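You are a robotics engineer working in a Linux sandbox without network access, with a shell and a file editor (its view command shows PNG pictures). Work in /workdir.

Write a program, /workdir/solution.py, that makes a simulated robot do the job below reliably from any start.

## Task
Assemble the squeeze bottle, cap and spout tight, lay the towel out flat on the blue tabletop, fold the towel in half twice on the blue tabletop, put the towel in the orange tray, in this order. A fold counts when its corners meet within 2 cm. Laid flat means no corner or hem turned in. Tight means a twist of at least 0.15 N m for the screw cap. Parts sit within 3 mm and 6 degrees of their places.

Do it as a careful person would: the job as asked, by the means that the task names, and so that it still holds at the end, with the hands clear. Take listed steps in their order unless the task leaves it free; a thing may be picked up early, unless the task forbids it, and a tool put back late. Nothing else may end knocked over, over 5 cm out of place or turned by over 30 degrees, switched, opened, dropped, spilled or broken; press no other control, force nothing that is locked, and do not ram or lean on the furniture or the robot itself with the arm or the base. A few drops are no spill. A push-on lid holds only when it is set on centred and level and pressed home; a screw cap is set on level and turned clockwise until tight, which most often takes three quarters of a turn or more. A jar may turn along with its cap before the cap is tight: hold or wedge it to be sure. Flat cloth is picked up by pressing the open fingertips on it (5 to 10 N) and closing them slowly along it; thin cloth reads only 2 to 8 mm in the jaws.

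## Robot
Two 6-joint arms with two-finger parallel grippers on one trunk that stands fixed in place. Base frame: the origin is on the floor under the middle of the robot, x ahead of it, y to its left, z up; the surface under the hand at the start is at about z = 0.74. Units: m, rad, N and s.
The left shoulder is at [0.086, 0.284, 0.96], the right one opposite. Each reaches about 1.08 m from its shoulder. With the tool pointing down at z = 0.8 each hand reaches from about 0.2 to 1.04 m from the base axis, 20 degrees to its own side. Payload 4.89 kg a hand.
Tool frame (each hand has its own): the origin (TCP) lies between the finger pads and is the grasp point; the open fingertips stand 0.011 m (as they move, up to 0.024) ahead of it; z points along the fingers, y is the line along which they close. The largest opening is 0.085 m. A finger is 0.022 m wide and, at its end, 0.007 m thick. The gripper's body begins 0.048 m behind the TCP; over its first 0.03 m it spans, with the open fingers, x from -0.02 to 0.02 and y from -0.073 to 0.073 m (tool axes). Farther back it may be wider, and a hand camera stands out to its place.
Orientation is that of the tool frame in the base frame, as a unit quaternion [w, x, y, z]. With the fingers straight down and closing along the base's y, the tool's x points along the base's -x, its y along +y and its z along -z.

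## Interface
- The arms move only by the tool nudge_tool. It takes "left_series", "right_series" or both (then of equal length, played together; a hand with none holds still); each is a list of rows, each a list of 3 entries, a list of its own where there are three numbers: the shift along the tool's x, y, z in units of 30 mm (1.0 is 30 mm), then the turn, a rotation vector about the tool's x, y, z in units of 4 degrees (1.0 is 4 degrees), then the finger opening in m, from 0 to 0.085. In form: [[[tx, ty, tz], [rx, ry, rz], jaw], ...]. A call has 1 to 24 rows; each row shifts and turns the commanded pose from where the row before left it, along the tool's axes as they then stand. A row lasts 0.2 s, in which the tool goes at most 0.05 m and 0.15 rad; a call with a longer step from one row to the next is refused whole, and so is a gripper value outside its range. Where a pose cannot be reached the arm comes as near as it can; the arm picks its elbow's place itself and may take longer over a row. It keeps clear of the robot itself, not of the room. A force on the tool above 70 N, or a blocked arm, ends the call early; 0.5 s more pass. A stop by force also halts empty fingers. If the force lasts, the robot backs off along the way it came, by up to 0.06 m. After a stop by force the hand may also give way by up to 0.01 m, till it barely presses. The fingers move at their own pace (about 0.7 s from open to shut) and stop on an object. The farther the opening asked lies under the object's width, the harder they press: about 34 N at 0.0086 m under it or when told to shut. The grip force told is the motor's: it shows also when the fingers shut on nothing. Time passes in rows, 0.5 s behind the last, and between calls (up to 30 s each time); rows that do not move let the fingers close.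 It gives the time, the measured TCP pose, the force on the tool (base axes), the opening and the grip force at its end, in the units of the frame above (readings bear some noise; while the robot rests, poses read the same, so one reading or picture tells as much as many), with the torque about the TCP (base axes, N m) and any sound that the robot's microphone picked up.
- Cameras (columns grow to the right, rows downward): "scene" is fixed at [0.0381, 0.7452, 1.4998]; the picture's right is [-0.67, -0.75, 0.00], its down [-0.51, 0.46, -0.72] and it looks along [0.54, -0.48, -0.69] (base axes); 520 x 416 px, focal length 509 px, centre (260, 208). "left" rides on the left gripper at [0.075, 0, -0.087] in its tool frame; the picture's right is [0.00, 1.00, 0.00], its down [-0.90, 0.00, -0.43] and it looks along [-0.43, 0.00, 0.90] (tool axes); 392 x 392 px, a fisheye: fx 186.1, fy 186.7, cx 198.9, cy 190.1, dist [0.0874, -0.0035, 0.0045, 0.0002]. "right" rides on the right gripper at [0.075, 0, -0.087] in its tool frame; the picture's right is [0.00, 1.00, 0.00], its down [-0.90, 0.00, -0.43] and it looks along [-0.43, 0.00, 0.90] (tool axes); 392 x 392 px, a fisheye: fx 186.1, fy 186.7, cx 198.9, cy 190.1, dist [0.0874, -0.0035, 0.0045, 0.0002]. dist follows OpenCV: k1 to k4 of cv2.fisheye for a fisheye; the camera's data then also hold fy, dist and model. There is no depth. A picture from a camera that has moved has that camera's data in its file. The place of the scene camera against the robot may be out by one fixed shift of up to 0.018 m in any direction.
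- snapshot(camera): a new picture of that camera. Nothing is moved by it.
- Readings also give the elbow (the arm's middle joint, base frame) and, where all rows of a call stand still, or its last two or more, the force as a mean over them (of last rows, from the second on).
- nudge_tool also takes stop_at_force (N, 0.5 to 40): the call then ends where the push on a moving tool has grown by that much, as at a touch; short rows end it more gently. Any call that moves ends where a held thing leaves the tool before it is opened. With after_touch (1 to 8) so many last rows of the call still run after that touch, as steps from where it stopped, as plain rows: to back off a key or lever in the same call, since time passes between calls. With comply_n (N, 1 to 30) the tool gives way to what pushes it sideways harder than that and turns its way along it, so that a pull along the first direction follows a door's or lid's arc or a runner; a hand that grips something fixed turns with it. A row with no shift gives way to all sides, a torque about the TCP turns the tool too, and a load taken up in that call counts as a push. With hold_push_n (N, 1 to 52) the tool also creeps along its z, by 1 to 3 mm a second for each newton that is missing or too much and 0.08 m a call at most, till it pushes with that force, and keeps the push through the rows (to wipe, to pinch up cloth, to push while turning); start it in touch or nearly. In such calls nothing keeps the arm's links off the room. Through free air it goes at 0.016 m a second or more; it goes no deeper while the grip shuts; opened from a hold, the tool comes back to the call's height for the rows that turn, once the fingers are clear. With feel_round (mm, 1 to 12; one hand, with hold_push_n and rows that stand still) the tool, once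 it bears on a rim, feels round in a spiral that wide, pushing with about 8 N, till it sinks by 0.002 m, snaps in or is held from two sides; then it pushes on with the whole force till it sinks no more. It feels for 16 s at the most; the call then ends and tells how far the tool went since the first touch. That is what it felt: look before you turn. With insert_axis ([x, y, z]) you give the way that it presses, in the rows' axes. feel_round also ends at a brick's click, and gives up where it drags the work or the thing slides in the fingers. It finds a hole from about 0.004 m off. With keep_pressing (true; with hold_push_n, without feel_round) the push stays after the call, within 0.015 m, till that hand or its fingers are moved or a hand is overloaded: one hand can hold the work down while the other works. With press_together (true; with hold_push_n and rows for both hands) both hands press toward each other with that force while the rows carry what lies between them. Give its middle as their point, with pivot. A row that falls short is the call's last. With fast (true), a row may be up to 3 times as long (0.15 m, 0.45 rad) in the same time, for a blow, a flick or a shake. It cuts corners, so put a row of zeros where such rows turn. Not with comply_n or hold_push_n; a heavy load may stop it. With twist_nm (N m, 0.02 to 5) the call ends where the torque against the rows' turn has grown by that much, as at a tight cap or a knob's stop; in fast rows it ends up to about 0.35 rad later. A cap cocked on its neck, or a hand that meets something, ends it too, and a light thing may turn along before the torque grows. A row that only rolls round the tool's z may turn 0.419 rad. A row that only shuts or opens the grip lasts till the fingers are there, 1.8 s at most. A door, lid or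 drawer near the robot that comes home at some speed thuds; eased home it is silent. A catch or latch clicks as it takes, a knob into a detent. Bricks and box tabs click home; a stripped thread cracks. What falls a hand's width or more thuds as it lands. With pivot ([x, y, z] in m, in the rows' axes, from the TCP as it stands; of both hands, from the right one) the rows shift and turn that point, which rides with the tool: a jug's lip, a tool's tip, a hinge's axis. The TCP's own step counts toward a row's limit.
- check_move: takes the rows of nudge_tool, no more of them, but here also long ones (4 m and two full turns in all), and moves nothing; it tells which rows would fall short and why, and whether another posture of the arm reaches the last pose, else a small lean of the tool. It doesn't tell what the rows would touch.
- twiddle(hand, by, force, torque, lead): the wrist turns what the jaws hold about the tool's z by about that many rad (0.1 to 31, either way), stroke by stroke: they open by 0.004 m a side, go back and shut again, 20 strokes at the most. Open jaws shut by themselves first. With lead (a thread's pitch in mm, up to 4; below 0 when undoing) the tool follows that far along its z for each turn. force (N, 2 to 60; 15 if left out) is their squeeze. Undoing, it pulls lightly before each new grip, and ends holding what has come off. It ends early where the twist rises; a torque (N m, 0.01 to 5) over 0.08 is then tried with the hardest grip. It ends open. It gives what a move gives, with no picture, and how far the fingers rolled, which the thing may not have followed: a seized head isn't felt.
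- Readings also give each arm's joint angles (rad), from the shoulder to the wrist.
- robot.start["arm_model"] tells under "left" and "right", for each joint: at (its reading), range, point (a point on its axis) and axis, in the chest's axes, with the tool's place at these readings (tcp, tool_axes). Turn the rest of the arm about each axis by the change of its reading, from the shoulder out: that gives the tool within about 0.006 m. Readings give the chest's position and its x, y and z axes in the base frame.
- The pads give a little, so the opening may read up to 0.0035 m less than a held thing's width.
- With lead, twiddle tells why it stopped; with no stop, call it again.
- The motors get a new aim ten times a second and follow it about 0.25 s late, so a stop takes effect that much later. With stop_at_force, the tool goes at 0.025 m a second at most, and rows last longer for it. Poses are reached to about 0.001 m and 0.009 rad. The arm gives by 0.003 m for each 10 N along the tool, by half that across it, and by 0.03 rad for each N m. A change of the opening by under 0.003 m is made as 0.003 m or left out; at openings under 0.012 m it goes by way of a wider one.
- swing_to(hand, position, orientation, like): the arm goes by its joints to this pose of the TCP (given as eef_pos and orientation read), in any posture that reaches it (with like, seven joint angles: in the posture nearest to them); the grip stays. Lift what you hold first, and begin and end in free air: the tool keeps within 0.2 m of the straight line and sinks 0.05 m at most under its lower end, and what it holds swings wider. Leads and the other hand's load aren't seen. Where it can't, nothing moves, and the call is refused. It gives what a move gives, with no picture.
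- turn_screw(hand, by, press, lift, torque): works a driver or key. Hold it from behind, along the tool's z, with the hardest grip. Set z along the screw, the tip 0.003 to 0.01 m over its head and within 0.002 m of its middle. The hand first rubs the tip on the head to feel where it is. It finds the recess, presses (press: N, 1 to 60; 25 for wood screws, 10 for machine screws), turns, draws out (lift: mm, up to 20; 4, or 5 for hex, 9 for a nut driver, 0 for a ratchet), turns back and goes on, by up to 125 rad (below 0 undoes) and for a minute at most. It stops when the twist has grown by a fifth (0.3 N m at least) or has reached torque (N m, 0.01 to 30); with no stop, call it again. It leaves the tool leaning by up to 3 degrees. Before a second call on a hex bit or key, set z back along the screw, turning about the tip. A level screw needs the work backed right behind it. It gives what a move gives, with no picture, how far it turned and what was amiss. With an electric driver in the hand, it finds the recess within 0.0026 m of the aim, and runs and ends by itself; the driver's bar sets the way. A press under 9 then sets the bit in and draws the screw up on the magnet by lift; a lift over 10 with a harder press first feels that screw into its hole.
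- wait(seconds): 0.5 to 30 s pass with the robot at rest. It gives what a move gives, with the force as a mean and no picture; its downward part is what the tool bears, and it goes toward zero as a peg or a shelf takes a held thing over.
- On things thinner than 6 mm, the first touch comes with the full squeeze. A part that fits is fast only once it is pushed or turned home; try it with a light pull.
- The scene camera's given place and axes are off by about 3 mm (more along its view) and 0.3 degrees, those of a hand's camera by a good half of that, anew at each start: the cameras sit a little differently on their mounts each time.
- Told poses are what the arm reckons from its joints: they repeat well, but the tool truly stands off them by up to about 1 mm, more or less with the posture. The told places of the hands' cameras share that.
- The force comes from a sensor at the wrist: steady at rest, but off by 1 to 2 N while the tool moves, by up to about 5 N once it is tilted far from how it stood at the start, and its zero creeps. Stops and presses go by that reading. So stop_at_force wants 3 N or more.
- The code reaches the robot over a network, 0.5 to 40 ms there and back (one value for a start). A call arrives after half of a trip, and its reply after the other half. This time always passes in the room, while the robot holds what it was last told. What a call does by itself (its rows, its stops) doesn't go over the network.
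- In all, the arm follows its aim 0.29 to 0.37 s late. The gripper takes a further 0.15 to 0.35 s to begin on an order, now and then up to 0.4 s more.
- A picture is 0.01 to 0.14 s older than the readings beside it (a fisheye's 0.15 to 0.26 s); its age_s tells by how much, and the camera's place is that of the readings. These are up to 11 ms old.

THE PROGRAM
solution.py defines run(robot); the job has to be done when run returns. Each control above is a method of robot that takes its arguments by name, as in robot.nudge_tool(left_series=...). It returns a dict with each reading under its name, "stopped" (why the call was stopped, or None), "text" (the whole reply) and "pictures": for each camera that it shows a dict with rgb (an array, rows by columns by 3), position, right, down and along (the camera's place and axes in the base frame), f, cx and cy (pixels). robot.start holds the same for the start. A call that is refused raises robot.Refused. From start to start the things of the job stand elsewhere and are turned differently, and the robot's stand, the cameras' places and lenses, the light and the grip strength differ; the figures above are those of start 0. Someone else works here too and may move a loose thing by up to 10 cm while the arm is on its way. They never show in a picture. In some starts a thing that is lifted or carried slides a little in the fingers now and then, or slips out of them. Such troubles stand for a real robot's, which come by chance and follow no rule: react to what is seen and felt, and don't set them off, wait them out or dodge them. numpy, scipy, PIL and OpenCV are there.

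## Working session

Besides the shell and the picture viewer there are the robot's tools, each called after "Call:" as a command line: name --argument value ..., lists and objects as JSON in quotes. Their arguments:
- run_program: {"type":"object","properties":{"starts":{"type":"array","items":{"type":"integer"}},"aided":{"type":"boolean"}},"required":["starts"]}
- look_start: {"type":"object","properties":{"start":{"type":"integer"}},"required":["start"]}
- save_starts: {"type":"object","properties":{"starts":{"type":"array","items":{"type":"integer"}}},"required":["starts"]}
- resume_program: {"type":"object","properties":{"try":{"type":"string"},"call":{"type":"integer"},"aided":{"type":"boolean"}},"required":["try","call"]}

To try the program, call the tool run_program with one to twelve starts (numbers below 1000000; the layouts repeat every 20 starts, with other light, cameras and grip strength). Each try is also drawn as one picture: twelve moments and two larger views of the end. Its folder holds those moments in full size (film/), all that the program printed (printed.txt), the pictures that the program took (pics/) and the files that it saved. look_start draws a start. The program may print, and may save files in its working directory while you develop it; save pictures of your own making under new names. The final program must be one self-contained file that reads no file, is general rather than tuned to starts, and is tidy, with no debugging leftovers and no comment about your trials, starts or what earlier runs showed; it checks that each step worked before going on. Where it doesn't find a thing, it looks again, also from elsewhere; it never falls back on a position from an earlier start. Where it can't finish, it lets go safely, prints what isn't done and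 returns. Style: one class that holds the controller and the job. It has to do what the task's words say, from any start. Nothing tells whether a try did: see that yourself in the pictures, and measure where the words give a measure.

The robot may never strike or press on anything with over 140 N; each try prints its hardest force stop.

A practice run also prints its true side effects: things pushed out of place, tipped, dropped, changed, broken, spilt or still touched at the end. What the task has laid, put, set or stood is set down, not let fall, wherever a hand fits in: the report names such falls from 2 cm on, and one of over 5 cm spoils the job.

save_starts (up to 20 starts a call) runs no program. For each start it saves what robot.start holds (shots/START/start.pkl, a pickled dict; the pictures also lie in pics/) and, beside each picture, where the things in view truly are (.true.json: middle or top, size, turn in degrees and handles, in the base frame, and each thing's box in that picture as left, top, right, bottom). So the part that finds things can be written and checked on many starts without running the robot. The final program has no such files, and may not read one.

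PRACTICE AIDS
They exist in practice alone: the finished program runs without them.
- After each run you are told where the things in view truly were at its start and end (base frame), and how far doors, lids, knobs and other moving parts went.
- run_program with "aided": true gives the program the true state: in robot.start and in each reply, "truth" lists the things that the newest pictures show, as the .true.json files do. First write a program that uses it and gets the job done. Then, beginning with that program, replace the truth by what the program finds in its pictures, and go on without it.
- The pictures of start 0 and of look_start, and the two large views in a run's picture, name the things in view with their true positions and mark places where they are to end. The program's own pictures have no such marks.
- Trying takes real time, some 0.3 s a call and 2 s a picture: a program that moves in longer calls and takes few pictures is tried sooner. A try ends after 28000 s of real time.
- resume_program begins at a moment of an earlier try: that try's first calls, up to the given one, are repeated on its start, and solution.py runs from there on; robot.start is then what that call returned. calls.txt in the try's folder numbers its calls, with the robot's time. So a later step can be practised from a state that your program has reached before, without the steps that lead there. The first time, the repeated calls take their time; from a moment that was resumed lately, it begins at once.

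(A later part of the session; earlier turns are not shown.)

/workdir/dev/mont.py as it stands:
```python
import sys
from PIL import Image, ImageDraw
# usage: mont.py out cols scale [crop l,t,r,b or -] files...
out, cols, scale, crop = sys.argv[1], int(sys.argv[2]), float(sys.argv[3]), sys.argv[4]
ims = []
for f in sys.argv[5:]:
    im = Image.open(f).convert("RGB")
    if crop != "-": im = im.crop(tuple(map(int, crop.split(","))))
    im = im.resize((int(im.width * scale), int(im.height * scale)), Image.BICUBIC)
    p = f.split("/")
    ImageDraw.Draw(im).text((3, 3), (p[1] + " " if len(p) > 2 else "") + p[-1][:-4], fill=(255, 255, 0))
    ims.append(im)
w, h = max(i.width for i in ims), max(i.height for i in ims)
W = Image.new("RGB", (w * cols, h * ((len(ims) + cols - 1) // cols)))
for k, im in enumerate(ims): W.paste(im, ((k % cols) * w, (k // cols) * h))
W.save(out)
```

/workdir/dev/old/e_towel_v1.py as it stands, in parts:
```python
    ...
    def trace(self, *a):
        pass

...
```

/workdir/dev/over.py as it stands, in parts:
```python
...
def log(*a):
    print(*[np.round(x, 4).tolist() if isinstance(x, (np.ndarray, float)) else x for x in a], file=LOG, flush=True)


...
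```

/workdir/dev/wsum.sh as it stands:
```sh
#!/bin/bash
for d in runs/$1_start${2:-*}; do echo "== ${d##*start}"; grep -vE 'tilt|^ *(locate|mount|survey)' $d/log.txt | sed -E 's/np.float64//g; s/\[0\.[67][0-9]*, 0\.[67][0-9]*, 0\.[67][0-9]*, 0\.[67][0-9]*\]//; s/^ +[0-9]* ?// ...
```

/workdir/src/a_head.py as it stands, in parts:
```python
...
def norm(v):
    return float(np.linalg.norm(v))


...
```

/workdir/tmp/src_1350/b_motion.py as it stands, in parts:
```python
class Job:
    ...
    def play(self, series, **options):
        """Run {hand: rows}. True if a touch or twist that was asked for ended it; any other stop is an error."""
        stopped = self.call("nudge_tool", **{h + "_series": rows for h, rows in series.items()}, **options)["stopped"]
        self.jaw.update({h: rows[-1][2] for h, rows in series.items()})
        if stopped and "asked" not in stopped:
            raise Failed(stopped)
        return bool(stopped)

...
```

Call:
run_program --starts '[260,262,268,272,278,273,280,282,288,292,298,281]' --aided true

```text
start 260: the program ran to its end; ended at 330 s after 115 calls; force stops 0; side effects: none; picture: runs/054_start260/film.png
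truly, at the start (base frame, m): squeeze bottle middle [0.739, 0.541, 0.804], turned -37.0 degrees; dip tube middle [0.734, 0.434, 0.806], turned -59.0 degrees; screw cap middle [0.469, 0.439, 0.752], turned -122.0 degrees; spout middle [0.759, 0.385, 0.806], turned -59.0 degrees; towel middle [0.65, 0.091, 0.76], its own corners [[0.599, 0.023, 0.741], [0.655, -0.021, 0.743], [0.639, 0.209, 0.741], [0.576, 0.231, 0.741]], 28% lying open; blue tabletop top [0.72, 0.05, 0.74], turned 90.0 degrees; tray top [0.61, -0.315, 0.744], turned -90.0 degrees; dip tube holder middle [0.747, 0.413, 0.765], turned -59.0 degrees
truly, at the end (base frame, m): squeeze bottle middle [0.739, 0.541, 0.804], turned -37.0 degrees; dip tube middle [0.734, 0.434, 0.806], turned -59.0 degrees; screw cap middle [0.469, 0.439, 0.752], turned -122.0 degrees; spout middle [0.759, 0.385, 0.806], turned -59.0 degrees; towel middle [0.517, 0.013, 0.744], its own corners [[0.673, 0.202, 0.741], [0.375, 0.17, 0.741], [0.36, 0.009, 0.747], [0.564, -0.111, 0.743]], 69% lying open; blue tabletop top [0.72, 0.05, 0.74], turned 90.0 degrees; tray top [0.61, -0.315, 0.744], turned -90.0 degrees; orange tray middle [0.61, -0.315, 0.757], turned -90.0 degrees; squeeze bottle leaflet middle [0.947, 0.279, 0.873], turned -86.0 degrees

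start 262: the program ran to its end; ended at 322 s after 108 calls; force stops 0; side effects: none; picture: runs/054_start262/film.png
truly, at the start (base frame, m): squeeze bottle middle [0.644, 0.335, 0.804], turned -56.0 degrees; dip tube middle [0.761, 0.293, 0.806], turned -125.0 degrees; screw cap middle [0.47, 0.34, 0.752], turned -121.0 degrees; spout middle [0.727, 0.251, 0.806], turned -125.0 degrees; towel middle [0.616, 0.037, 0.759], its own corners [[0.534, 0.012, 0.741], [0.553, -0.058, 0.752], [0.684, 0.139, 0.741], [0.577, 0.173, 0.741]], 29% lying open; blue tabletop top [0.72, 0.0, 0.74], turned 90.0 degrees; tray top [0.61, -0.365, 0.744], turned -90.0 degrees; dip tube holder middle [0.747, 0.273, 0.765], turned -125.0 degrees; orange tray middle [0.61, -0.365, 0.757], turned -90.0 degrees
truly, at the end (base frame, m): squeeze bottle middle [0.644, 0.335, 0.804], turned -56.0 degrees; dip tube middle [0.761, 0.293, 0.806], turned -125.0 degrees; screw cap middle [0.47, 0.34, 0.752], turned -121.0 degrees; spout middle [0.727, 0.251, 0.806], turned -125.0 degrees; towel middle [0.536, 0.041, 0.747], its own corners [[0.621, 0.015, 0.741], [0.492, 0.058, 0.741], [0.363, -0.101, 0.741], [0.675, -0.088, 0.741]], 52% lying open; blue tabletop top [0.72, 0.0, 0.74], turned 90.0 degrees; tray top [0.61, -0.365, 0.744], turned -90.0 degrees; dip tube holder middle [0.747, 0.273, 0.765], turned -125.0 degrees; squeeze bottle leaflet middle [0.941, 0.162, 0.873], turned -89.0 degrees; orange tray middle [0.61, -0.365, 0.757], turned -90.0 degrees

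start 268: the program ran to its end; ended at 342 s after 107 calls; force stops 0; side effects: none; picture: runs/054_start268/film.png
truly, at the start (base frame, m): squeeze bottle middle [0.769, 0.507, 0.804], turned -169.0 degrees; dip tube middle [0.853, 0.354, 0.806], turned -82.0 degrees; screw cap middle [0.878, 0.471, 0.752], turned 98.0 degrees; spout middle [0.856, 0.299, 0.806], turned -82.0 degrees; towel middle [0.715, 0.13, 0.758], its own corners [[0.654, 0.076, 0.741], [0.708, 0.01, 0.742], [0.744, 0.239, 0.741], [0.645, 0.209, 0.741]], 27% lying open; blue tabletop top [0.77, 0.05, 0.74], turned 90.0 degrees; tray top [0.66, -0.315, 0.744], turned -90.0 degrees; dip tube holder middle [0.856, 0.33, 0.765], turned -82.0 degrees; orange tray middle [0.66, -0.315, 0.757], turned -90.0 degrees
truly, at the end (base frame, m): squeeze bottle middle [0.769, 0.507, 0.804], turned -169.0 degrees; dip tube middle [0.853, 0.354, 0.806], turned -82.0 degrees; screw cap middle [0.878, 0.471, 0.752], turned 98.0 degrees; spout middle [0.856, 0.299, 0.806], turned -82.0 degrees; towel middle [0.51, 0.04, 0.734], its own corners [[0.661, -0.177, 0.747], [0.402, -0.172, 0.678], [0.4, 0.252, 0.679], [0.645, 0.239, 0.752]], 83% lying open; blue tabletop top [0.77, 0.05, 0.74], turned 90.0 degrees; tray top [0.66, -0.315, 0.744], turned -90.0 degrees; squeeze bottle leaflet middle [1.008, 0.218, 0.873], turned -91.0 degrees; dip tube holder middle [0.856, 0.33, 0.765], turned -82.0 degrees; orange tray middle [0.66, -0.315, 0.757], turned -90.0 degrees

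start 272: the program ran to its end; ended at 399 s after 134 calls; force stops 0; side effects: wu tray was pushed out of place; picture: runs/054_start272/film.png
truly, at the start (base frame, m): squeeze bottle middle [0.69, 0.318, 0.804], turned -126.0 degrees; dip tube middle [0.871, 0.258, 0.806], turned -72.0 degrees; screw cap middle [0.824, 0.367, 0.752], turned -108.0 degrees; spout middle [0.884, 0.205, 0.806], turned -72.0 degrees; towel middle [0.685, 0.089, 0.757], its own corners [[0.644, 0.021, 0.741], [0.694, -0.031, 0.743], [0.704, 0.226, 0.741], [0.571, 0.205, 0.741]], 30% lying open; blue tabletop top [0.82, 0.0, 0.74], turned 90.0 degrees; tray top [0.71, -0.365, 0.744], turned -90.0 degrees
truly, at the end (base frame, m): squeeze bottle middle [0.69, 0.318, 0.804], turned -126.0 degrees; dip tube middle [0.871, 0.258, 0.806], turned -72.0 degrees; screw cap middle [0.824, 0.367, 0.752], turned -108.0 degrees; spout middle [0.884, 0.205, 0.806], turned -72.0 degrees; towel middle [0.664, -0.373, 0.747], its own corners [[0.563, -0.451, 0.745], [0.56, -0.447, 0.746], [0.563, -0.453, 0.747], [0.568, -0.451, 0.749]], 27% lying open; blue tabletop top [0.82, 0.0, 0.74], turned 90.0 degrees; tray top [0.656, -0.367, 0.744], turned -90.0 degrees; orange tray middle [0.656, -0.367, 0.757], turned -90.0 degrees; stoppers carton middle [0.97, -0.45, 0.767], turned -84.0 degrees; washed medium beaker middle [1.078, -0.35, 0.787], turned -77.0 degrees; ph strips carton middle [0.94, -0.6, 0.755], turned -87.0 degrees; washed large beaker middle [1.09, -0.46, 0.796], turned -66.0 degrees; washed medium beaker middle [1.09, -0.26, 0.787], turned -88.0 degrees; washed small beaker middle [1.078, -0.17, 0.776], turned -99.0 degrees; bottle labels carton middle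 [1.08, -0.61, 0.785], turned -90.0 degrees

start 278: the program ran to its end; ended at 316 s after 91 calls; force stops 0; side effects: none; picture: runs/054_start278/film.png
truly, at the start (base frame, m): squeeze bottle middle [0.613, 0.221, 0.804], turned -1.0 degrees; dip tube middle [0.803, 0.286, 0.806], turned -84.0 degrees; screw cap middle [0.551, 0.282, 0.752], turned 87.0 degrees; spout middle [0.805, 0.232, 0.806], turned -84.0 degrees; towel middle [0.66, -0.02, 0.758], its own corners [[0.575, -0.059, 0.741], [0.616, -0.124, 0.741], [0.677, 0.09, 0.741], [0.625, 0.116, 0.741]], 28% lying open; blue tabletop top [0.77, -0.05, 0.74], turned 90.0 degrees; tray top [0.66, -0.415, 0.744], turned -90.0 degrees; orange tray middle [0.66, -0.415, 0.757], turned -90.0 degrees; dip tube holder middle [0.805, 0.262, 0.765], turned -84.0 degrees
truly, at the end (base frame, m): squeeze bottle middle [0.613, 0.22, 0.804], turned -1.0 degrees; dip tube middle [0.803, 0.286, 0.806], turned -84.0 degrees; screw cap middle [0.551, 0.282, 0.752], turned 87.0 degrees; spout middle [0.805, 0.232, 0.806], turned -84.0 degrees; towel middle [0.512, -0.065, 0.734], its own corners [[0.41, -0.278, 0.679], [0.663, -0.279, 0.743], [0.663, 0.151, 0.746], [0.409, 0.144, 0.68]], 84% lying open; blue tabletop top [0.77, -0.05, 0.74], turned 90.0 degrees; tray top [0.66, -0.415, 0.744], turned -90.0 degrees; squeeze bottle leaflet middle [0.973, 0.144, 0.873], turned -89.0 degrees; dip tube holder middle [0.805, 0.262, 0.765], turned -84.0 degrees; orange tray middle [0.66, -0.415, 0.757], turned -90.0 degrees

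start 273: the program ran to its end; ended at 386 s after 136 calls; force stops 0; side effects: none; picture: runs/054_start273/film.png
truly, at the start (base frame, m): squeeze bottle middle [0.606, 0.296, 0.804], turned 128.0 degrees; dip tube middle [0.806, 0.298, 0.806], turned -103.0 degrees; screw cap middle [0.717, 0.259, 0.752], turned 17.0 degrees; spout middle [0.79, 0.246, 0.806], turned -103.0 degrees; towel middle [0.679, 0.034, 0.758], its own corners [[0.578, 0.003, 0.741], [0.64, -0.066, 0.741], [0.734, 0.152, 0.741], [0.671, 0.176, 0.741]], 26% lying open; blue tabletop top [0.77, -0.05, 0.74], turned 90.0 degrees; tray top [0.66, -0.415, 0.744], turned -90.0 degrees; dip tube holder middle [0.8, 0.275, 0.765], turned -103.0 degrees; orange tray middle [0.66, -0.415, 0.757], turned -90.0 degrees; lens tissues carton middle [0.89, 0.54, 0.757], turned -93.0 degrees
truly, at the end (base frame, m): squeeze bottle middle [0.606, 0.296, 0.804], turned 128.0 degrees; dip tube middle [0.806, 0.298, 0.806], turned -103.0 degrees; screw cap middle [0.717, 0.259, 0.752], turned 17.0 degrees; spout middle [0.79, 0.246, 0.806], turned -103.0 degrees; towel middle [0.573, -0.004, 0.744], its own corners [[0.37, 0.027, 0.723], [0.506, 0.062, 0.741], [0.764, -0.154, 0.741], [0.457, -0.162, 0.745]], 61% lying open; blue tabletop top [0.77, -0.05, 0.74], turned 90.0 degrees; tray top [0.66, -0.415, 0.744], turned -90.0 degrees; dip tube holder middle [0.8, 0.275, 0.765], turned -103.0 degrees; squeeze bottle leaflet middle [0.985, 0.183, 0.873], turned -96.0 degrees; orange tray middle [0.66, -0.415, 0.757], turned -90.0 degrees

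start 280: the program ran to its end; ended at 346 s after 111 calls; force stops 0; side effects: none; picture: runs/054_start280/film.png
truly, at the start (base frame, m): squeeze bottle middle [0.739, 0.541, 0.804], turned -37.0 degrees; dip tube middle [0.734, 0.434, 0.806], turned -59.0 degrees; screw cap middle [0.469, 0.439, 0.752], turned -122.0 degrees; spout middle [0.759, 0.385, 0.806], turned -59.0 degrees; towel middle [0.65, 0.091, 0.76], its own corners [[0.599, 0.023, 0.741], [0.655, -0.021, 0.743], [0.639, 0.209, 0.741], [0.576, 0.231, 0.741]], 28% lying open; blue tabletop top [0.72, 0.05, 0.74], turned 90.0 degrees; tray top [0.61, -0.315, 0.744], turned -90.0 degrees; dip tube holder middle [0.747, 0.413, 0.765], turned -59.0 degrees
truly, at the end (base frame, m): squeeze bottle middle [0.739, 0.541, 0.804], turned -37.0 degrees; dip tube middle [0.734, 0.434, 0.806], turned -59.0 degrees; screw cap middle [0.469, 0.439, 0.752], turned -122.0 degrees; spout middle [0.759, 0.385, 0.806], turned -59.0 degrees; towel middle [0.533, 0.079, 0.746], its own corners [[0.406, -0.078, 0.741], [0.715, -0.066, 0.741], [0.545, 0.136, 0.741], [0.339, 0.148, 0.72]], 61% lying open; blue tabletop top [0.72, 0.05, 0.74], turned 90.0 degrees; tray top [0.61, -0.315, 0.744], turned -90.0 degrees; orange tray middle [0.61, -0.315, 0.757], turned -90.0 degrees; squeeze bottle leaflet middle [0.947, 0.279, 0.873], turned -86.0 degrees

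start 282: the program ran to its end; ended at 309 s after 98 calls; force stops 0; side effects: none; picture: runs/054_start282/film.png
truly, at the start (base frame, m): squeeze bottle middle [0.644, 0.335, 0.804], turned -56.0 degrees; dip tube middle [0.761, 0.293, 0.806], turned -125.0 degrees; screw cap middle [0.47, 0.34, 0.752], turned -121.0 degrees; spout middle [0.727, 0.251, 0.806], turned -125.0 degrees; towel middle [0.616, 0.037, 0.759], its own corners [[0.534, 0.012, 0.741], [0.553, -0.058, 0.752], [0.684, 0.139, 0.741], [0.577, 0.173, 0.741]], 29% lying open; blue tabletop top [0.72, 0.0, 0.74], turned 90.0 degrees; tray top [0.61, -0.365, 0.744], turned -90.0 degrees; dip tube holder middle [0.747, 0.273, 0.765], turned -125.0 degrees; orange tray middle [0.61, -0.365, 0.757], turned -90.0 degrees; lens tissues carton middle [0.84, 0.59, 0.757], turned -93.0 degrees; squeeze bottle leaflet middle [0.941, 0.162, 0.873], turned -89.0 degrees
truly, at the end (base frame, m): squeeze bottle middle [0.644, 0.335, 0.804], turned -56.0 degrees; dip tube middle [0.761, 0.293, 0.806], turned -125.0 degrees; screw cap middle [0.47, 0.34, 0.752], turned -121.0 degrees; spout middle [0.727, 0.251, 0.806], turned -125.0 degrees; towel middle [0.558, -0.014, 0.744], its own corners [[0.692, 0.206, 0.742], [0.411, 0.145, 0.743], [0.403, -0.227, 0.741], [0.679, -0.209, 0.741]], 86% lying open; blue tabletop top [0.72, 0.0, 0.74], turned 90.0 degrees; tray top [0.61, -0.366, 0.744], turned -90.0 degrees; dip tube holder middle [0.747, 0.273, 0.765], turned -125.0 degrees; squeeze bottle leaflet middle [0.941, 0.162, 0.873], turned -89.0 degrees; orange tray middle [0.61, -0.366, 0.757], turned -90.0 degrees

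start 288: the program ran to its end; ended at 301 s after 97 calls; force stops 0; side effects: none; picture: runs/054_start288/film.png
truly, at the start (base frame, m): squeeze bottle middle [0.769, 0.507, 0.804], turned -169.0 degrees; dip tube middle [0.853, 0.354, 0.806], turned -82.0 degrees; screw cap middle [0.878, 0.471, 0.752], turned 98.0 degrees; spout middle [0.856, 0.299, 0.806], turned -82.0 degrees; towel middle [0.715, 0.13, 0.758], its own corners [[0.654, 0.076, 0.741], [0.708, 0.01, 0.742], [0.744, 0.239, 0.741], [0.645, 0.209, 0.741]], 27% lying open; blue tabletop top [0.77, 0.05, 0.74], turned 90.0 degrees; tray top [0.66, -0.315, 0.744], turned -90.0 degrees; orange tray middle [0.66, -0.315, 0.757], turned -90.0 degrees; dip tube holder middle [0.856, 0.33, 0.765], turned -82.0 degrees
truly, at the end (base frame, m): squeeze bottle middle [0.769, 0.507, 0.804], turned -169.0 degrees; dip tube middle [0.853, 0.354, 0.806], turned -82.0 degrees; screw cap middle [0.878, 0.471, 0.752], turned 98.0 degrees; spout middle [0.856, 0.299, 0.806], turned -82.0 degrees; towel middle [0.573, -0.01, 0.745], its own corners [[0.717, 0.13, 0.741], [0.453, 0.138, 0.741], [0.367, -0.063, 0.737], [0.505, -0.105, 0.741]], 55% lying open; blue tabletop top [0.77, 0.05, 0.74], turned 90.0 degrees; tray top [0.66, -0.315, 0.744], turned -90.0 degrees; squeeze bottle leaflet middle [1.008, 0.218, 0.873], turned -91.0 degrees; dip tube holder middle [0.856, 0.33, 0.765], turned -82.0 degrees; orange tray middle [0.66, -0.315, 0.757], turned -90.0 degrees

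start 292: the program ran to its end; ended at 329 s after 101 calls; force stops 0; side effects: none; picture: runs/054_start292/film.png
truly, at the start (base frame, m): squeeze bottle middle [0.69, 0.318, 0.804], turned -126.0 degrees; dip tube middle [0.871, 0.258, 0.806], turned -72.0 degrees; screw cap middle [0.824, 0.367, 0.752], turned -108.0 degrees; spout middle [0.884, 0.205, 0.806], turned -72.0 degrees; towel middle [0.685, 0.089, 0.757], its own corners [[0.644, 0.021, 0.741], [0.694, -0.031, 0.743], [0.704, 0.226, 0.741], [0.571, 0.205, 0.741]], 30% lying open; blue tabletop top [0.82, 0.0, 0.74], turned 90.0 degrees; tray top [0.71, -0.365, 0.744], turned -90.0 degrees; orange tray middle [0.71, -0.365, 0.757], turned -90.0 degrees
truly, at the end (base frame, m): squeeze bottle middle [0.69, 0.318, 0.804], turned -126.0 degrees; dip tube middle [0.871, 0.258, 0.806], turned -72.0 degrees; screw cap middle [0.824, 0.367, 0.752], turned -108.0 degrees; spout middle [0.884, 0.205, 0.806], turned -72.0 degrees; towel middle [0.621, -0.017, 0.744], its own corners [[0.492, 0.073, 0.741], [0.776, 0.085, 0.741], [0.776, 0.084, 0.743], [0.481, 0.08, 0.741]], 47% lying open; blue tabletop top [0.82, 0.0, 0.74], turned 90.0 degrees; tray top [0.71, -0.365, 0.744], turned -90.0 degrees; dip tube holder middle [0.879, 0.235, 0.765], turned -72.0 degrees; squeeze bottle leaflet middle [1.06, 0.18, 0.873], turned -90.0 degrees; orange tray middle [0.71, -0.365, 0.757], turned -90.0 degrees

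start 298: the program ran to its end; ended at 309 s after 82 calls; force stops 0; side effects: none; picture: runs/054_start298/film.png
truly, at the start (base frame, m): squeeze bottle middle [0.613, 0.221, 0.804], turned -1.0 degrees; dip tube middle [0.803, 0.286, 0.806], turned -84.0 degrees; screw cap middle [0.551, 0.282, 0.752], turned 87.0 degrees; spout middle [0.805, 0.232, 0.806], turned -84.0 degrees; towel middle [0.66, -0.02, 0.758], its own corners [[0.575, -0.059, 0.741], [0.616, -0.124, 0.741], [0.677, 0.09, 0.741], [0.625, 0.116, 0.741]], 28% lying open; blue tabletop top [0.77, -0.05, 0.74], turned 90.0 degrees; tray top [0.66, -0.415, 0.744], turned -90.0 degrees; dip tube holder middle [0.805, 0.263, 0.765], turned -84.0 degrees
truly, at the end (base frame, m): squeeze bottle middle [0.613, 0.221, 0.804], turned -1.0 degrees; dip tube middle [0.803, 0.286, 0.806], turned -84.0 degrees; screw cap middle [0.551, 0.282, 0.752], turned 87.0 degrees; spout middle [0.805, 0.232, 0.806], turned -84.0 degrees; towel middle [0.626, -0.056, 0.746], its own corners [[0.74, 0.106, 0.751], [0.5, 0.048, 0.741], [0.751, -0.27, 0.744], [0.466, -0.157, 0.743]], 49% lying open; blue tabletop top [0.77, -0.05, 0.74], turned 90.0 degrees; tray top [0.66, -0.415, 0.744], turned -90.0 degrees; squeeze bottle leaflet middle [0.973, 0.145, 0.873], turned -89.0 degrees; dip tube holder middle [0.805, 0.263, 0.765], turned -84.0 degrees; orange tray middle [0.66, -0.415, 0.757], turned -90.0 degrees

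start 281: the program ran to its end; ended at 315 s after 107 calls; force stops 0; side effects: none; picture: runs/054_start281/film.png
truly, at the start (base frame, m): squeeze bottle middle [0.709, 0.279, 0.804], turned -47.0 degrees; dip tube middle [0.813, 0.19, 0.806], turned -91.0 degrees; screw cap middle [0.541, 0.322, 0.752], turned -48.0 degrees; spout middle [0.808, 0.135, 0.806], turned -91.0 degrees; towel middle [0.66, -0.019, 0.758], its own corners [[0.591, -0.079, 0.741], [0.664, -0.137, 0.741], [0.642, 0.078, 0.741], [0.619, 0.098, 0.741]], 26% lying open; blue tabletop top [0.77, -0.05, 0.74], turned 90.0 degrees; tray top [0.66, -0.415, 0.744], turned -90.0 degrees; dip tube holder middle [0.813, 0.166, 0.765], turned -91.0 degrees; squeeze bottle leaflet middle [0.984, 0.247, 0.873], turned -93.0 degrees; lens tissues carton middle [0.89, 0.54, 0.757], turned -93.0 degrees
truly, at the end (base frame, m): squeeze bottle middle [0.709, 0.279, 0.804], turned -47.0 degrees; dip tube middle [0.813, 0.19, 0.806], turned -91.0 degrees; screw cap middle [0.541, 0.322, 0.752], turned -48.0 degrees; spout middle [0.808, 0.135, 0.806], turned -91.0 degrees; towel middle [0.607, -0.059, 0.742], its own corners [[0.452, -0.271, 0.741], [0.72, -0.228, 0.741], [0.712, 0.151, 0.745], [0.455, 0.156, 0.743]], 91% lying open; blue tabletop top [0.77, -0.05, 0.74], turned 90.0 degrees; tray top [0.66, -0.415, 0.744], turned -90.0 degrees; dip tube holder middle [0.813, 0.166, 0.765], turned -91.0 degrees; orange tray middle [0.66, -0.415, 0.757], turned -90.0 degrees
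```

```bash
cd /workdir; sh dev/wsum.sh 054 "*" 140 | sed 's/EXC.*//; s/stopped in row [0-9]* //; s/; the comm.*//' 
```

```text
== 260
see 2 t 2 0.28 0.804 [71,67] ;-;h-1 F;p[.25,.4];s0.022
16 t 53 0.78 0.771 ;-;h1 F;p[.25,.25];slack .66
29 t 93 0.92 0.77 ;-;h-1 T;p[.25,.25];slack -.14
44 t 137 0.85 0.745 ;-;slide
55 t 160 0.99 0.744 ;folds 0 0.3218 0.449 0.974 .89;p[.25,.32]
68 t 198 0.52 0.765 [5,7] ;folds 1 0.1633 0.458 0.9659 0.0123;sense -1;p[.43,.97]
84 t 249 0.28 0.776 [4,28,27,21,24,41];-;h1 F;p[.25,.22];s0.096
101 t 294 0.58 0.769 ;-;h-1 F;p[.25,.25];s0.063
114 t 330 0.69 0.766 ;

== 262
see 2 t 2 0.29 0.804 [73] ;-;h-1 F;p[.35,.4];s0.043
15 t 46 0.71 0.774 ;-;h1 F;p[.25,.32];slack .69
28 t 88 0.9 0.769 ;-;h-1 T;p[.27,.25];slack -.03
41 t 130 0.85 0.746 ;-;slide
50 t 151 1.0 0.744 ;folds 0 0.323 0.4481 0.9782 0.0104;p[.25,.32]
63 t 190 0.5 0.756 [5,7] ;folds 1 0.1662 0.4581 0.9572 0.0132;sense 1;p[.67,0.01]
79 t 241 0.33 0.766 [21,17] ;-;h1 F;p[.2,.35];s0.107
94 t 283 0.49 0.766 [23,55] ;-;h-1 F;p[.4,.25];s0.11
107 t 322 0.52 0.769 ;

== 268
see 2 t 2 0.27 0.804 [85] 
4 t 4 0.27 0.804 [85] ;-;h-1 F;p[.67,.67];s0.059
16 t 46 0.68 0.771 ;-;h1 F;p[.25,.25];s0.027
29 t 88 0.87 0.756 ;-;h-1 F;p[.25,.25];s0.014
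42 t 128 0.83 0.76 ;-;h1 F right;p[.25,.25];s0.076
55 t 169 0.7 0.772 ;-;h-1 F;p[.65,.4];s0.027
67 t 209 0.86 0.765 ;-;h1 F;p[.25,.25];s0.011
80 t 253 0.88 0.77 ;-;h1 T;p[.25,.25];slack .31
93 t 299 0.93 0.766 ;-;h-1 T;p[.2,.25];slack .2
106 t 341 0.83 0.752 ;

== 272
see 2 t 2 0.3 0.8 [72] 
4 t 4 0.3 0.8 [72] ;-;h-1 F;p[0.0,.32];p[0.0,.32];p[0.0,.32];mishap the towel is not in the fingers
14 t 38 0.35 0.795 [71] 
16 t 40 0.35 0.795 [71] ;-;h-1 F;p[.24,.32];s0.020
30 t 90 0.75 0.777 ;-;h1 F;p[.24,.56];slack .63
45 t 150 0.89 0.768 ;-;h-1 T;p[.24,.21];slack .22
60 t 192 0.86 0.747 ;-;slide
71 t 214 0.99 0.746 ;folds 0 0.3226 0.4473 0.9793 .9;p[.32,.28]
84 t 252 0.5 0.756 [9,8] ;folds 1 0.1654 0.4561 0.96 0.0121;sense 1;p[.66,.63]
100 t 309 0.26 0.754 [6,4,8,5,8,1];folds 2 0.23 0.166 0.9709 .85
   TEST carry 0.015 0.012;scooped .63;lifted .35
117 t 358 0.27 0.758 [5,4,7,4,7,3];check 2 .3 0.2278 0.1676
   TEST carry 0.0 0.012;scooped 0.0;failed (right hand): the held thing left the tool
125 t 378 0.26 0.763 [5,3,6,5,7,5];check 2 .3 0.2254 0.1672
   TEST carry 0.015 0.012;scooped 0.0;lifted 0.0;failed the towel is not in the fingers
133 t 399 0.27 0.765 [5,3,7,6,9,6];check 2 .2 0.2273 0.1662;

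== 273
see 2 t 2 0.26 0.8 [93,67] 
4 t 4 0.26 0.8 [93,67] ;-;h-1 F;p[.08,.4];p[.08,.4];p[.15,.4];s0.013;mishap the towel is not in the fingers
25 t 75 0.27 0.8 [44] ;-;h1 F;p[.27,.45];s0.028
40 t 121 0.72 0.782 ;-;h-1 F;p[.25,.2];s0.011
54 t 159 0.95 0.756 ;-;h1 T;p[.25,.27];slack .28
69 t 201 0.91 0.768 ;-;h-1 T;p[.32,.27];slack -.3
82 t 239 0.83 0.749 ;-;slide
91 t 259 1.0 0.747 ;folds 0 0.3187 0.4453 0.9785 .99;p[.45,.32]
104 t 297 0.51 0.754 [5,8] ;folds 1 0.1655 0.45 0.9578 0.0116;sense 1;p[.4,0.0112]
120 t 345 0.27 0.78 [14,35] ;-;h1 F;p[.25,.25];s0.108
135 t 386 0.61 0.764 ;

== 278
see 2 t 2 0.28 0.807 [77,58] ;-;h-1 F;p[0.0,.12];p[0.0,.12];p[.74,.12];s0.051
19 t 75 0.71 0.774 ;-;h1 F;p[0.0,.51];p[.2,.51];mishap (right hand): the held thing left the tool
35 t 135 0.28 0.785 ;-;h1 F;p[.31,.31];s0.052
50 t 184 0.74 0.769 ;-;h-1 F;p[.27,.27];s0.051
64 t 225 0.8 0.771 ;-;h1 F;p[.23,.23];slack .95
77 t 266 0.89 0.769 ;-;h-1 T;p[.23,.2];slack -.15
90 t 316 0.84 0.748 ;

== 280
see 2 t 2 0.28 0.804 [71,67] ;-;h-1 F;p[.23,.32];s0.026
16 t 57 0.74 0.787 ;-;h1 F;p[.23,.23];slack .47
31 t 100 0.91 0.764 ;-;h-1 T;p[.23,.23];slack -.18
44 t 135 0.84 0.747 ;-;slide
53 t 156 1.0 0.747 ;folds 0 0.3255 0.452 0.9779 .82;p[.23,.23]
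66 t 196 0.49 0.754 [6,3] ;folds 1 0.1669 0.4611 0.958 0.0121;sense -1;p[.53,.32]
82 t 246 0.25 0.769 [6,15,12,13,17,27];-;h-1 F;p[.23,.23];s0.109
96 t 284 0.53 0.797 [16] ;-;h1 F;p[.71,.23];s0.111
110 t 346 0.61 0.769 ;

== 281
see 2 t 2 0.26 0.809 [93,30] ;-;h-1 F;p[.63,.48];s0.072
14 t 48 0.77 0.767 ;-;h1 F;p[.33,.24];s0.020
27 t 90 0.95 0.764 ;-;h-1 T;p[.24,.24];slack .01
40 t 126 0.84 0.758 ;-;slide
49 t 146 0.99 0.746 ;folds 0 0.3203 0.443 0.9755 .94;p[.33,.24]
60 t 182 0.51 0.754 [4,8] ;folds 1 0.1659 0.4505 0.9539 0.0116;sense 1;p[.57,0.0108]
76 t 233 0.34 0.762 [36,60,74] ;-;h-1 F;p[.24,.21];s0.107
91 t 271 0.55 0.783 ;-;h1 F;p[.21,.27];s0.032
106 t 315 0.91 0.764 ;

== 282
see 2 t 2 0.29 0.804 [73] ;-;h-1 F;p[.41,0.0];p[.41,.6];mishap (right hand): the held thing left the tool
17 t 56 0.3 0.793 [85] ;-;h-1 F;p[.24,.6];s0.029
30 t 103 0.44 0.774 [45] ;-;h1 F;p[.24,0.0];p[.24,0.0];p[.24,0.0];mishap the towel is not in the fingers
42 t 145 0.45 0.773 [40] ;-;h1 F;p[.2,.2];s0.039
56 t 183 0.73 0.767 ;-;h-1 F;p[.24,.24];s0.063
69 t 225 0.78 0.772 ;-;h1 F;p[.24,.6];s0.017
84 t 268 0.89 0.771 ;-;h1 T;p[.27,.24];slack .1
97 t 309 0.86 0.769 ;

== 288
see 2 t 2 0.27 0.804 [85] 
4 t 4 0.27 0.804 [85] ;-;h-1 F;p[.15,.4];s0.063
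16 t 48 0.64 0.77 ;-;h1 F;p[.2,.24];slack .4
31 t 100 0.9 0.763 ;-;h-1 T;p[.2,.2];slack .02
45 t 144 0.85 0.75 ;-;slide
54 t 165 0.99 0.745 ;folds 0 0.32 0.444 0.9828 .86;p[.24,.24]
65 t 202 0.5 0.755 [5,7] ;folds 1 0.1644 0.454 0.9583 0.0125;sense -1;p[.35,.48]
81 t 256 0.28 0.764 [8,45,39,21,16,24];-;h1 F;p[.2,.2];s0.113
96 t 301 0.55 0.771 ;

== 292
see 2 t 3 0.3 0.8 [72] 
4 t 5 0.3 0.8 [72] ;-;h-1 F;p[0.0,.36];p[0.0,.36];p[.2,.36];s0.024
21 t 66 0.79 0.773 ;-;h1 F;p[.23,.23];slack .82
36 t 120 0.91 0.762 ;-;h-1 T;p[.23,.2];slack .22
49 t 169 0.82 0.751 ;-;slide
59 t 191 1.0 0.749 ;folds 0 0.3216 0.444 0.9801 .82;p[.23,.23]
70 t 229 0.51 0.756 [9,9] ;folds 1 0.1655 0.456 0.9546 0.013;sense 1;p[.4,.79]
86 t 280 0.29 0.773 [77,91,16,16,86,98];-;h-1 F;p[.59,.36];s0.109
100 t 329 0.47 0.766 [2,13] ;

== 298
see 2 t 2 0.28 0.807 [77,58] ;-;h-1 F;p[0.0,.19];p[0.0,.19];p[.41,.19];s0.026
18 t 76 0.73 0.77 ;-;p[.19]
33 t 116 0.25 0.782 [79,30,32,16] ;-;h1 F;p[0.0,.49];p[.19,.49];s0.096
48 t 171 0.38 0.779 [29] ;-;h-1 F;p[.19,.19];s-0.031
62 t 225 0.49 0.772 [96] ;-;h1 F;p[0.0,0.0];p[0.0,.11];p[.43,.11];s-0.037
81 t 308 0.49 0.779 ;
```

```bash
cd /workdir; python3 dev/mont.py tmp/m.png 4 0.7 40,0,580,410 runs/054_start260/m084.png runs/054_start262/m079.png runs/054_start273/m120.png runs/054_start280/m082.png runs/054_start281/m076.png runs/054_start288/m081.png runs/054_start292/m086.png runs/054_start272/m100.png; for s in 260 262 273 280 281 288 292 272; do echo == $s; grep -A6 "hold_push_n': 13" runs/054_start$s/trace.txt | sed -E 's/ T\[[^]]*\]//g; s/nudge_tool //; s/\[\]//' | sed -n '1,4p' | cut -c1-170; done
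```

```text
== 260
73 t=218.4 {'hold_push_n': 13} | l [0.4669, 0.0274, 0.7679] F[1.8, -2.8, 14.6] w0.0043 | r [0.5897, 0.0259, 0.767] F[-0.2, -2.1, 13.4] w0.0097 
74 t=223.9 {} | l [0.4323, 0.062, 0.9926] F[0.5, 0.2, -0.5] w0.0040 | r [0.5397, -0.0001, 0.994] F[0.0, 0.1, 0.4] w0.0094 
75 wait t=224.9 {'seconds': 0.5} | l [0.432, 0.0615, 0.9928] F[0.3, 0.2, -0.5] w0.0040 | r [0.5395, -0.0002, 0.994] F[0.2, -0.4, 0.6] w0.0094 
76 t=228.8 {} | l [0.4001, 0.0998, 0.9989] F[0.9, 0.4, -0.4] w0.0040 | r [0.3998, -0.0242, 0.9996] F[1.1, -0.6, 0.4] w0.0086 
== 262
68 t=210.8 {'hold_push_n': 13} | l [0.5931, -0.0116, 0.7657] F[-1.5, 0.3, 13.1] w0.0067 | r [0.4717, -0.0127, 0.7675] F[3.6, -2.2, 8.6] w0.0100 
69 t=216.2 {} | l [0.5418, 0.0191, 0.9946] F[-2.1, -1.6, -0.5] w0.0040 | r [0.4335, -0.0442, 0.9937] F[2.8, 0.7, -1.6] w0.0027 
70 wait t=217.2 {'seconds': 0.5} | l [0.5418, 0.0191, 0.9945] F[-2.1, -1.4, -0.6] w0.0040 | r [0.4334, -0.0441, 0.9935] F[3.1, 0.8, -1.7] w0.0027 
71 t=221.1 {} | l [0.4006, 0.0497, 0.9989] F[0.3, -2.0, -0.5] w0.0040 | r [0.3999, -0.0751, 0.9998] F[0.6, 2.1, -1.3] w0.0027 
== 273
109 t=315.0 {'hold_push_n': 13} | l [0.6392, -0.0582, 0.7666] F[-1.8, 1.2, 14.0] w0.0040 | r [0.516, -0.0596, 0.7676] F[1.7, -0.4, 10.2] w0.0112 
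110 t=320.4 {} | l [0.5881, -0.0289, 0.9931] F[-0.3, -0.2, -0.8] w0.0035 | r [0.4813, -0.0918, 0.9926] F[0.2, 0.9, -0.1] w0.0112 
111 wait t=321.4 {'seconds': 0.5} | l [0.5879, -0.0291, 0.9929] F[-0.5, 0.2, -0.7] w0.0035 | r [0.4812, -0.0916, 0.9927] F[0.3, 0.5, -0.4] w0.0112 
112 t=325.2 {} | l [0.4501, -0.0012, 0.9998] F[-0.5, -1.2, 0.1] w0.0035 | r [0.4504, -0.1255, 0.9995] F[-0.8, 1.8, -0.3] w0.0112 
== 280
71 t=215.1 {'hold_push_n': 13} | l [0.4666, 0.0344, 0.7683] F[0.9, -1.0, 12.5] w0.0053 | r [0.588, 0.0327, 0.7667] F[-2.0, -1.0, 12.9] w0.0032 
72 t=220.6 {} | l [0.4318, 0.0659, 0.9936] F[2.7, 0.0, -0.4] w0.0053 | r [0.538, 0.0035, 0.9932] F[-2.2, 1.0, 0.4] w0.0032 
73 wait t=221.6 {'seconds': 0.5} | l [0.4316, 0.066, 0.9934] F[2.1, -0.6, -0.2] w0.0053 | r [0.5379, 0.0037, 0.9932] F[-2.4, 1.1, 0.7] w0.0032 
74 t=225.5 {} | l [0.3997, 0.0987, 0.999] F[0.7, -2.6, -0.3] w0.0048 | r [0.4001, -0.0251, 0.9992] F[-1.2, 2.3, -0.1] w0.0032 
== 281
65 t=202.8 {'hold_push_n': 13} | l [0.6379, -0.0609, 0.7671] F[-1.6, 1.1, 13.9] w0.0057 | r [0.5152, -0.0629, 0.7683] F[-0.2, -1.1, 13.4] w0.0108 
66 t=208.4 {} | l [0.5871, -0.0296, 0.9925] F[-0.2, -0.3, 0.0] w0.0033 | r [0.4796, -0.0945, 0.9943] F[0.6, -0.6, -0.8] w0.0096 
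67 wait t=209.4 {'seconds': 0.5} | l [0.5867, -0.0291, 0.9925] F[0.2, -0.4, -0.1] w0.0033 | r [0.4795, -0.0945, 0.9943] F[0.4, -0.9, -0.2] w0.0096 
68 t=213.3 {} | l [0.4508, -0.0016, 1.0004] F[0.5, -0.4, -0.2] w0.0033 | r [0.4502, -0.1243, 0.999] F[-0.5, -0.4, 0.1] w0.0027 
== 288
70 t=224.8 {'hold_push_n': 13} | l [0.5184, 0.033, 0.7675] F[-1.4, -1.8, 17.6] w0.0035 | r [0.6408, 0.0329, 0.7664] F[-2.0, 0.1, 15.6] w0.0048 
71 t=230.3 {} | l [0.4814, 0.0672, 0.9938] F[3.4, -3.1, -0.7] w0.0035 | r [0.5885, 0.0024, 0.9925] F[-3.5, 3.0, 0.3] w0.0033 
72 wait t=231.3 {'seconds': 0.5} | l [0.4814, 0.0672, 0.9939] F[3.0, -3.0, -0.6] w0.0035 | r [0.5884, 0.0024, 0.9926] F[-3.6, 3.4, 0.2] w0.0033 
73 t=235.3 {} | l [0.449, 0.0992, 0.999] F[0.4, -3.8, -0.6] w0.0035 | r [0.4513, -0.0249, 0.9985] F[-0.1, 3.0, -0.6] w0.0033 
== 292
75 t=249.1 {'hold_push_n': 13} | l [0.6883, -0.011, 0.7664] F[-1.5, -0.8, 13.6] w0.0040 | r [0.5664, -0.0121, 0.768] F[1.1, -1.3, 14.4] w0.0079 
76 t=254.6 {} | l [0.6378, 0.019, 0.9922] F[-2.8, -1.6, 0.3] w0.0040 | r [0.5307, -0.0427, 0.9924] F[2.7, 2.1, -0.3] w0.0068 
77 wait t=255.6 {'seconds': 0.5} | l [0.6378, 0.0191, 0.9923] F[-2.3, -1.7, -0.1] w0.0040 | r [0.5307, -0.0427, 0.9925] F[2.8, 2.2, -0.2] w0.0068 
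78 t=259.5 {} | l [0.5009, 0.0493, 0.9988] F[-0.5, -2.3, 0.2] w0.0040 | r [0.5, -0.0757, 0.9996] F[-0.4, 2.3, -0.8] w0.0029 
== 272
89 t=277.1 {'hold_push_n': 13} | l [0.6874, -0.0126, 0.7669] F[-1.4, -0.3, 13.3] w0.0066 | r [0.5655, -0.0143, 0.7671] F[1.0, -1.0, 13.7] w0.0063 
90 t=283.3 {} | l [0.636, 0.0192, 0.9921] F[-2.6, -1.6, -1.0] w0.0038 | r [0.5301, -0.0451, 0.9933] F[3.3, 3.1, -0.1] w0.0038 
91 wait t=284.3 {'seconds': 0.5} | l [0.636, 0.0192, 0.9921] F[-2.8, -1.8, -0.7] w0.0038 | r [0.5302, -0.0451, 0.9933] F[3.3, 3.0, -0.4] w0.0038 
92 t=288.2 {} | l [0.5005, 0.0486, 0.9995] F[0.4, -4.9, -0.7] w0.0035 | r [0.4991, -0.075, 0.9995] F[0.2, 5.2, -0.6] w0.0038 
```

View /workdir/tmp/m.png

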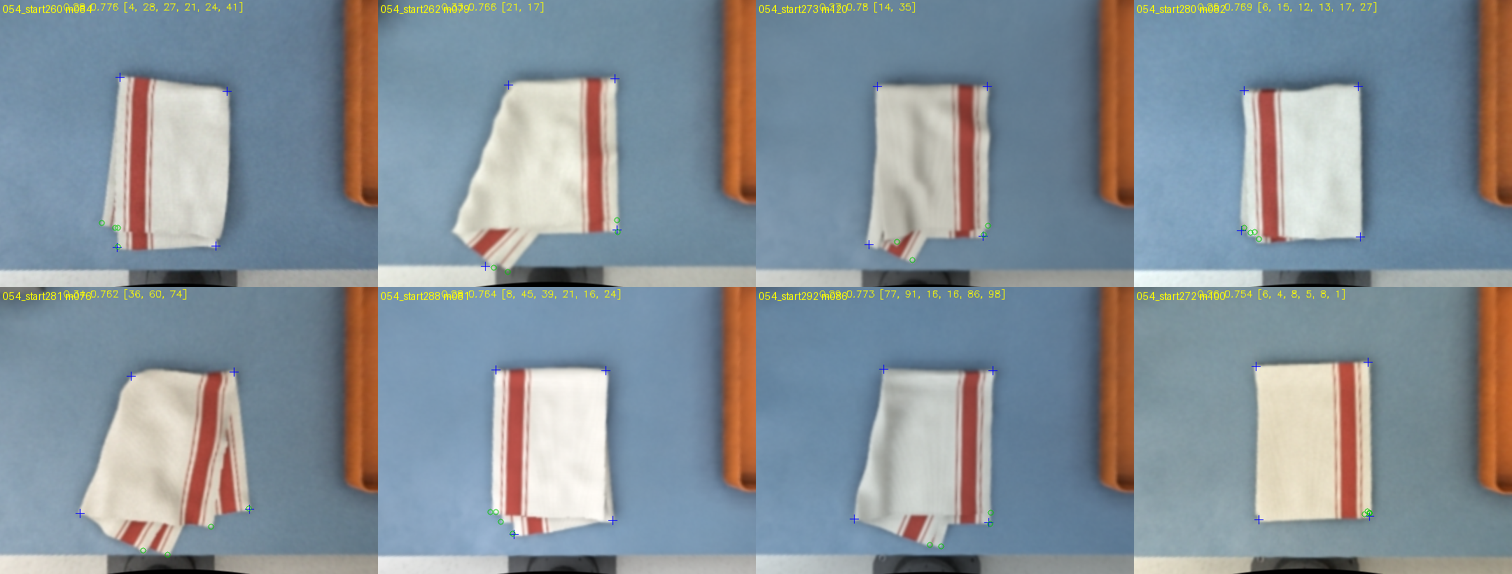

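```bash
cd /workdir; cat > dev/tpinch.py <<'EOF'
import glob,re,sys,numpy as np
for r in sys.argv[1:]:
  for d in sorted(glob.glob('runs/%s_start*'%r)):
    try: T=open(d+'/trace.txt').read().split('\n'); L=open(d+'/log.txt').read().split('\n')
    except: continue
    for i,l in enumerate(L):
        m=re.match(r'\s+(\d+) folds 1 ',l)
        if not m: continue
        c0=int(m.group(1))
        nxt=[x for x in L[i+1:] if x.startswith('see')]
        if not nxt: continue
        c1=int(nxt[0].split()[1]); g=re.search(r'\[.*?\]',nxt[0]).group(0); g=eval(g)
        out=[];on=False
        for t in T:
            if not t or not t.split()[0].isdigit(): continue
            n=int(t.split()[0])
            if not c0<n<c1: continue
            h=re.findall(r'\| [lr] (\[.*?\]) F(\[.*?\]) T.*? w([\d.]+)',t)
            if len(h)<2: continue
            w=[float(x[2]) for x in h]
            if 'hold_push' in t: on=True
            if on and max(w)<.02 and ' wait ' not in t:
                p=[np.array(eval(x[0])) for x in h]; F=[np.array(eval(x[1])) for x in h]
                u=(p[0]-p[1]); s=np.linalg.norm(u); u/=s
                out.append('%d/%d:%.0fN'%(w[0]*1e4,w[1]*1e4,-(F[0]-F[1])@u/2))
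        if out: print(d[5:].replace('_start','_'),max(g) if len(g)==6 else 99,' '.join(out))
EOF
python3 dev/tpinch.py 040 041 049 050 054 | sort -k2 -n
```

```text
049_107 6 51/43:-0N 49/43:0N 49/41:1N 49/41:2N 49/41:2N 49/41:3N
040_2 7 52/41:1N 43/35:1N 41/35:2N 41/35:2N 41/35:4N 41/35:4N
041_2 7 35/35:1N 32/32:2N 32/28:1N 32/28:1N 32/28:4N 32/28:1N
049_105 7 31/41:1N 31/41:2N 31/41:-0N 31/41:-0N 31/41:-0N 31/41:-2N
049_108 7 36/44:-0N 36/44:1N 36/40:3N 36/40:3N 36/40:5N 36/40:5N
049_119 7 36/32:-0N 36/32:0N 36/28:2N 36/28:1N 36/28:2N 36/28:1N
041_12 8 43/39:-1N 43/35:-0N 43/35:0N 43/35:0N 43/35:-0N 43/35:-0N
049_101 8 23/36:3N 36/32:1N 36/32:0N 36/32:-0N 36/32:-0N 32/32:-0N
050_202 8 35/77:0N 35/47:3N 35/45:2N 35/45:1N 35/45:2N 35/45:2N 35/45:1N
054_272 8 66/63:1N 38/38:4N 35/38:5N 35/38:7N 35/38:12N 35/38:8N
040_0 9 31/62:0N 31/27:0N 31/27:0N 31/27:1N 31/27:1N 31/27:1N
049_102 10 35/32:1N 35/32:1N 35/32:1N 35/32:0N 35/32:0N 35/32:1N
050_200 11 36/36:-1N 36/36:1N 36/32:1N 36/32:1N 36/32:2N 36/32:2N 36/32:1N
049_104 12 41/31:1N 41/31:1N 41/31:-0N 41/31:0N 41/31:2N 41/31:2N
050_210 17 43/75:2N 41/49:3N 41/43:2N 41/43:3N 41/43:1N 35/43:1N 35/43:-1N
040_8 21 32/45:1N 25/45:3N 25/45:0N 25/45:3N 25/40:4N 25/40:3N
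041_13 22 32/40:1N 32/36:1N 32/36:1N 32/36:1N 32/36:0N 32/36:0N
054_280 27 53/32:1N 53/32:2N 47/32:2N 47/32:4N 47/32:5N 47/32:5N
054_260 41 43/97:1N 40/94:0N 40/86:-1N 40/86:1N 40/86:2N 40/86:1N
054_288 45 35/47:0N 35/33:5N 35/33:3N 35/33:5N 33/33:6N 33/33:5N
049_111 74 36/88:2N 36/40:1N 36/40:1N 36/44:1N
049_116 81 36/36:-0N 36/23:0N 36/23:-0N 36/23:-1N 36/23:-0N 36/23:0N
050_208 89 39/39:1N 39/39:1N 39/39:1N 39/39:1N 39/39:1N 39/39:0N 39/39:-0N
054_292 98 40/79:1N 40/68:3N 40/28:2N 40/28:2N 36/28:1N 36/28:0N
040_12 99 51/20:0N
041_8 99 47/40:1N 45/27:1N 45/27:1N 40/27:1N 40/27:2N 40/27:1N
049_110 99 44/32:-1N 40/32:0N 40/32:1N 40/32:1N 40/32:1N 40/32:1N
050_201 99 0/0:-1N 0/0:-1N 0/0:-1N 0/0:-2N 0/0:-0N 0/0:-0N 0/0:-1N 0/0:-0N 0/0:-1N 0/0:-1N 0/0:-0N 0/0:-1N 0/0:-2N 0/0:-1N 0/0:-1N 0/0:-0N
050_205 99 0/0:-1N 0/0:0N 0/0:-0N 0/0:-2N 0/0:-0N 0/0:0N 0/0:-1N 0/0:0N 0/0:-0N 0/0:-1N 0/0:-0N 0/0:0N 0/0:-2N 0/0:-0N 0/0:-0N
050_209 99 0/0:-1N 0/0:0N 0/0:-0N 0/0:-1N 0/0:-0N 0/0:-0N 0/0:-1N 0/0:0N 0/0:0N 0/0:-1N 0/0:0N 0/0:-0N 0/0:-1N 0/0:-0N 0/0:-0N
050_211 99 0/0:1N 0/0:0N 0/0:-0N 0/0:-1N 0/0:0N 0/0:0N 0/0:-0N 0/0:0N 0/0:0N 0/0:-2N 0/0:0N 0/0:0N 0/0:-1N 0/0:0N 0/0:1N 0/0:0N
054_262 99 67/100:3N 40/27:3N 40/27:2N 40/27:2N 40/27:2N 40/27:2N
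054_273 99 40/112:2N 35/112:0N 35/112:1N 35/112:3N 35/107:3N 35/107:1N
054_281 99 57/108:1N 33/95:0N 33/27:-0N 33/27:1N 33/27:1N 33/27:2N
```

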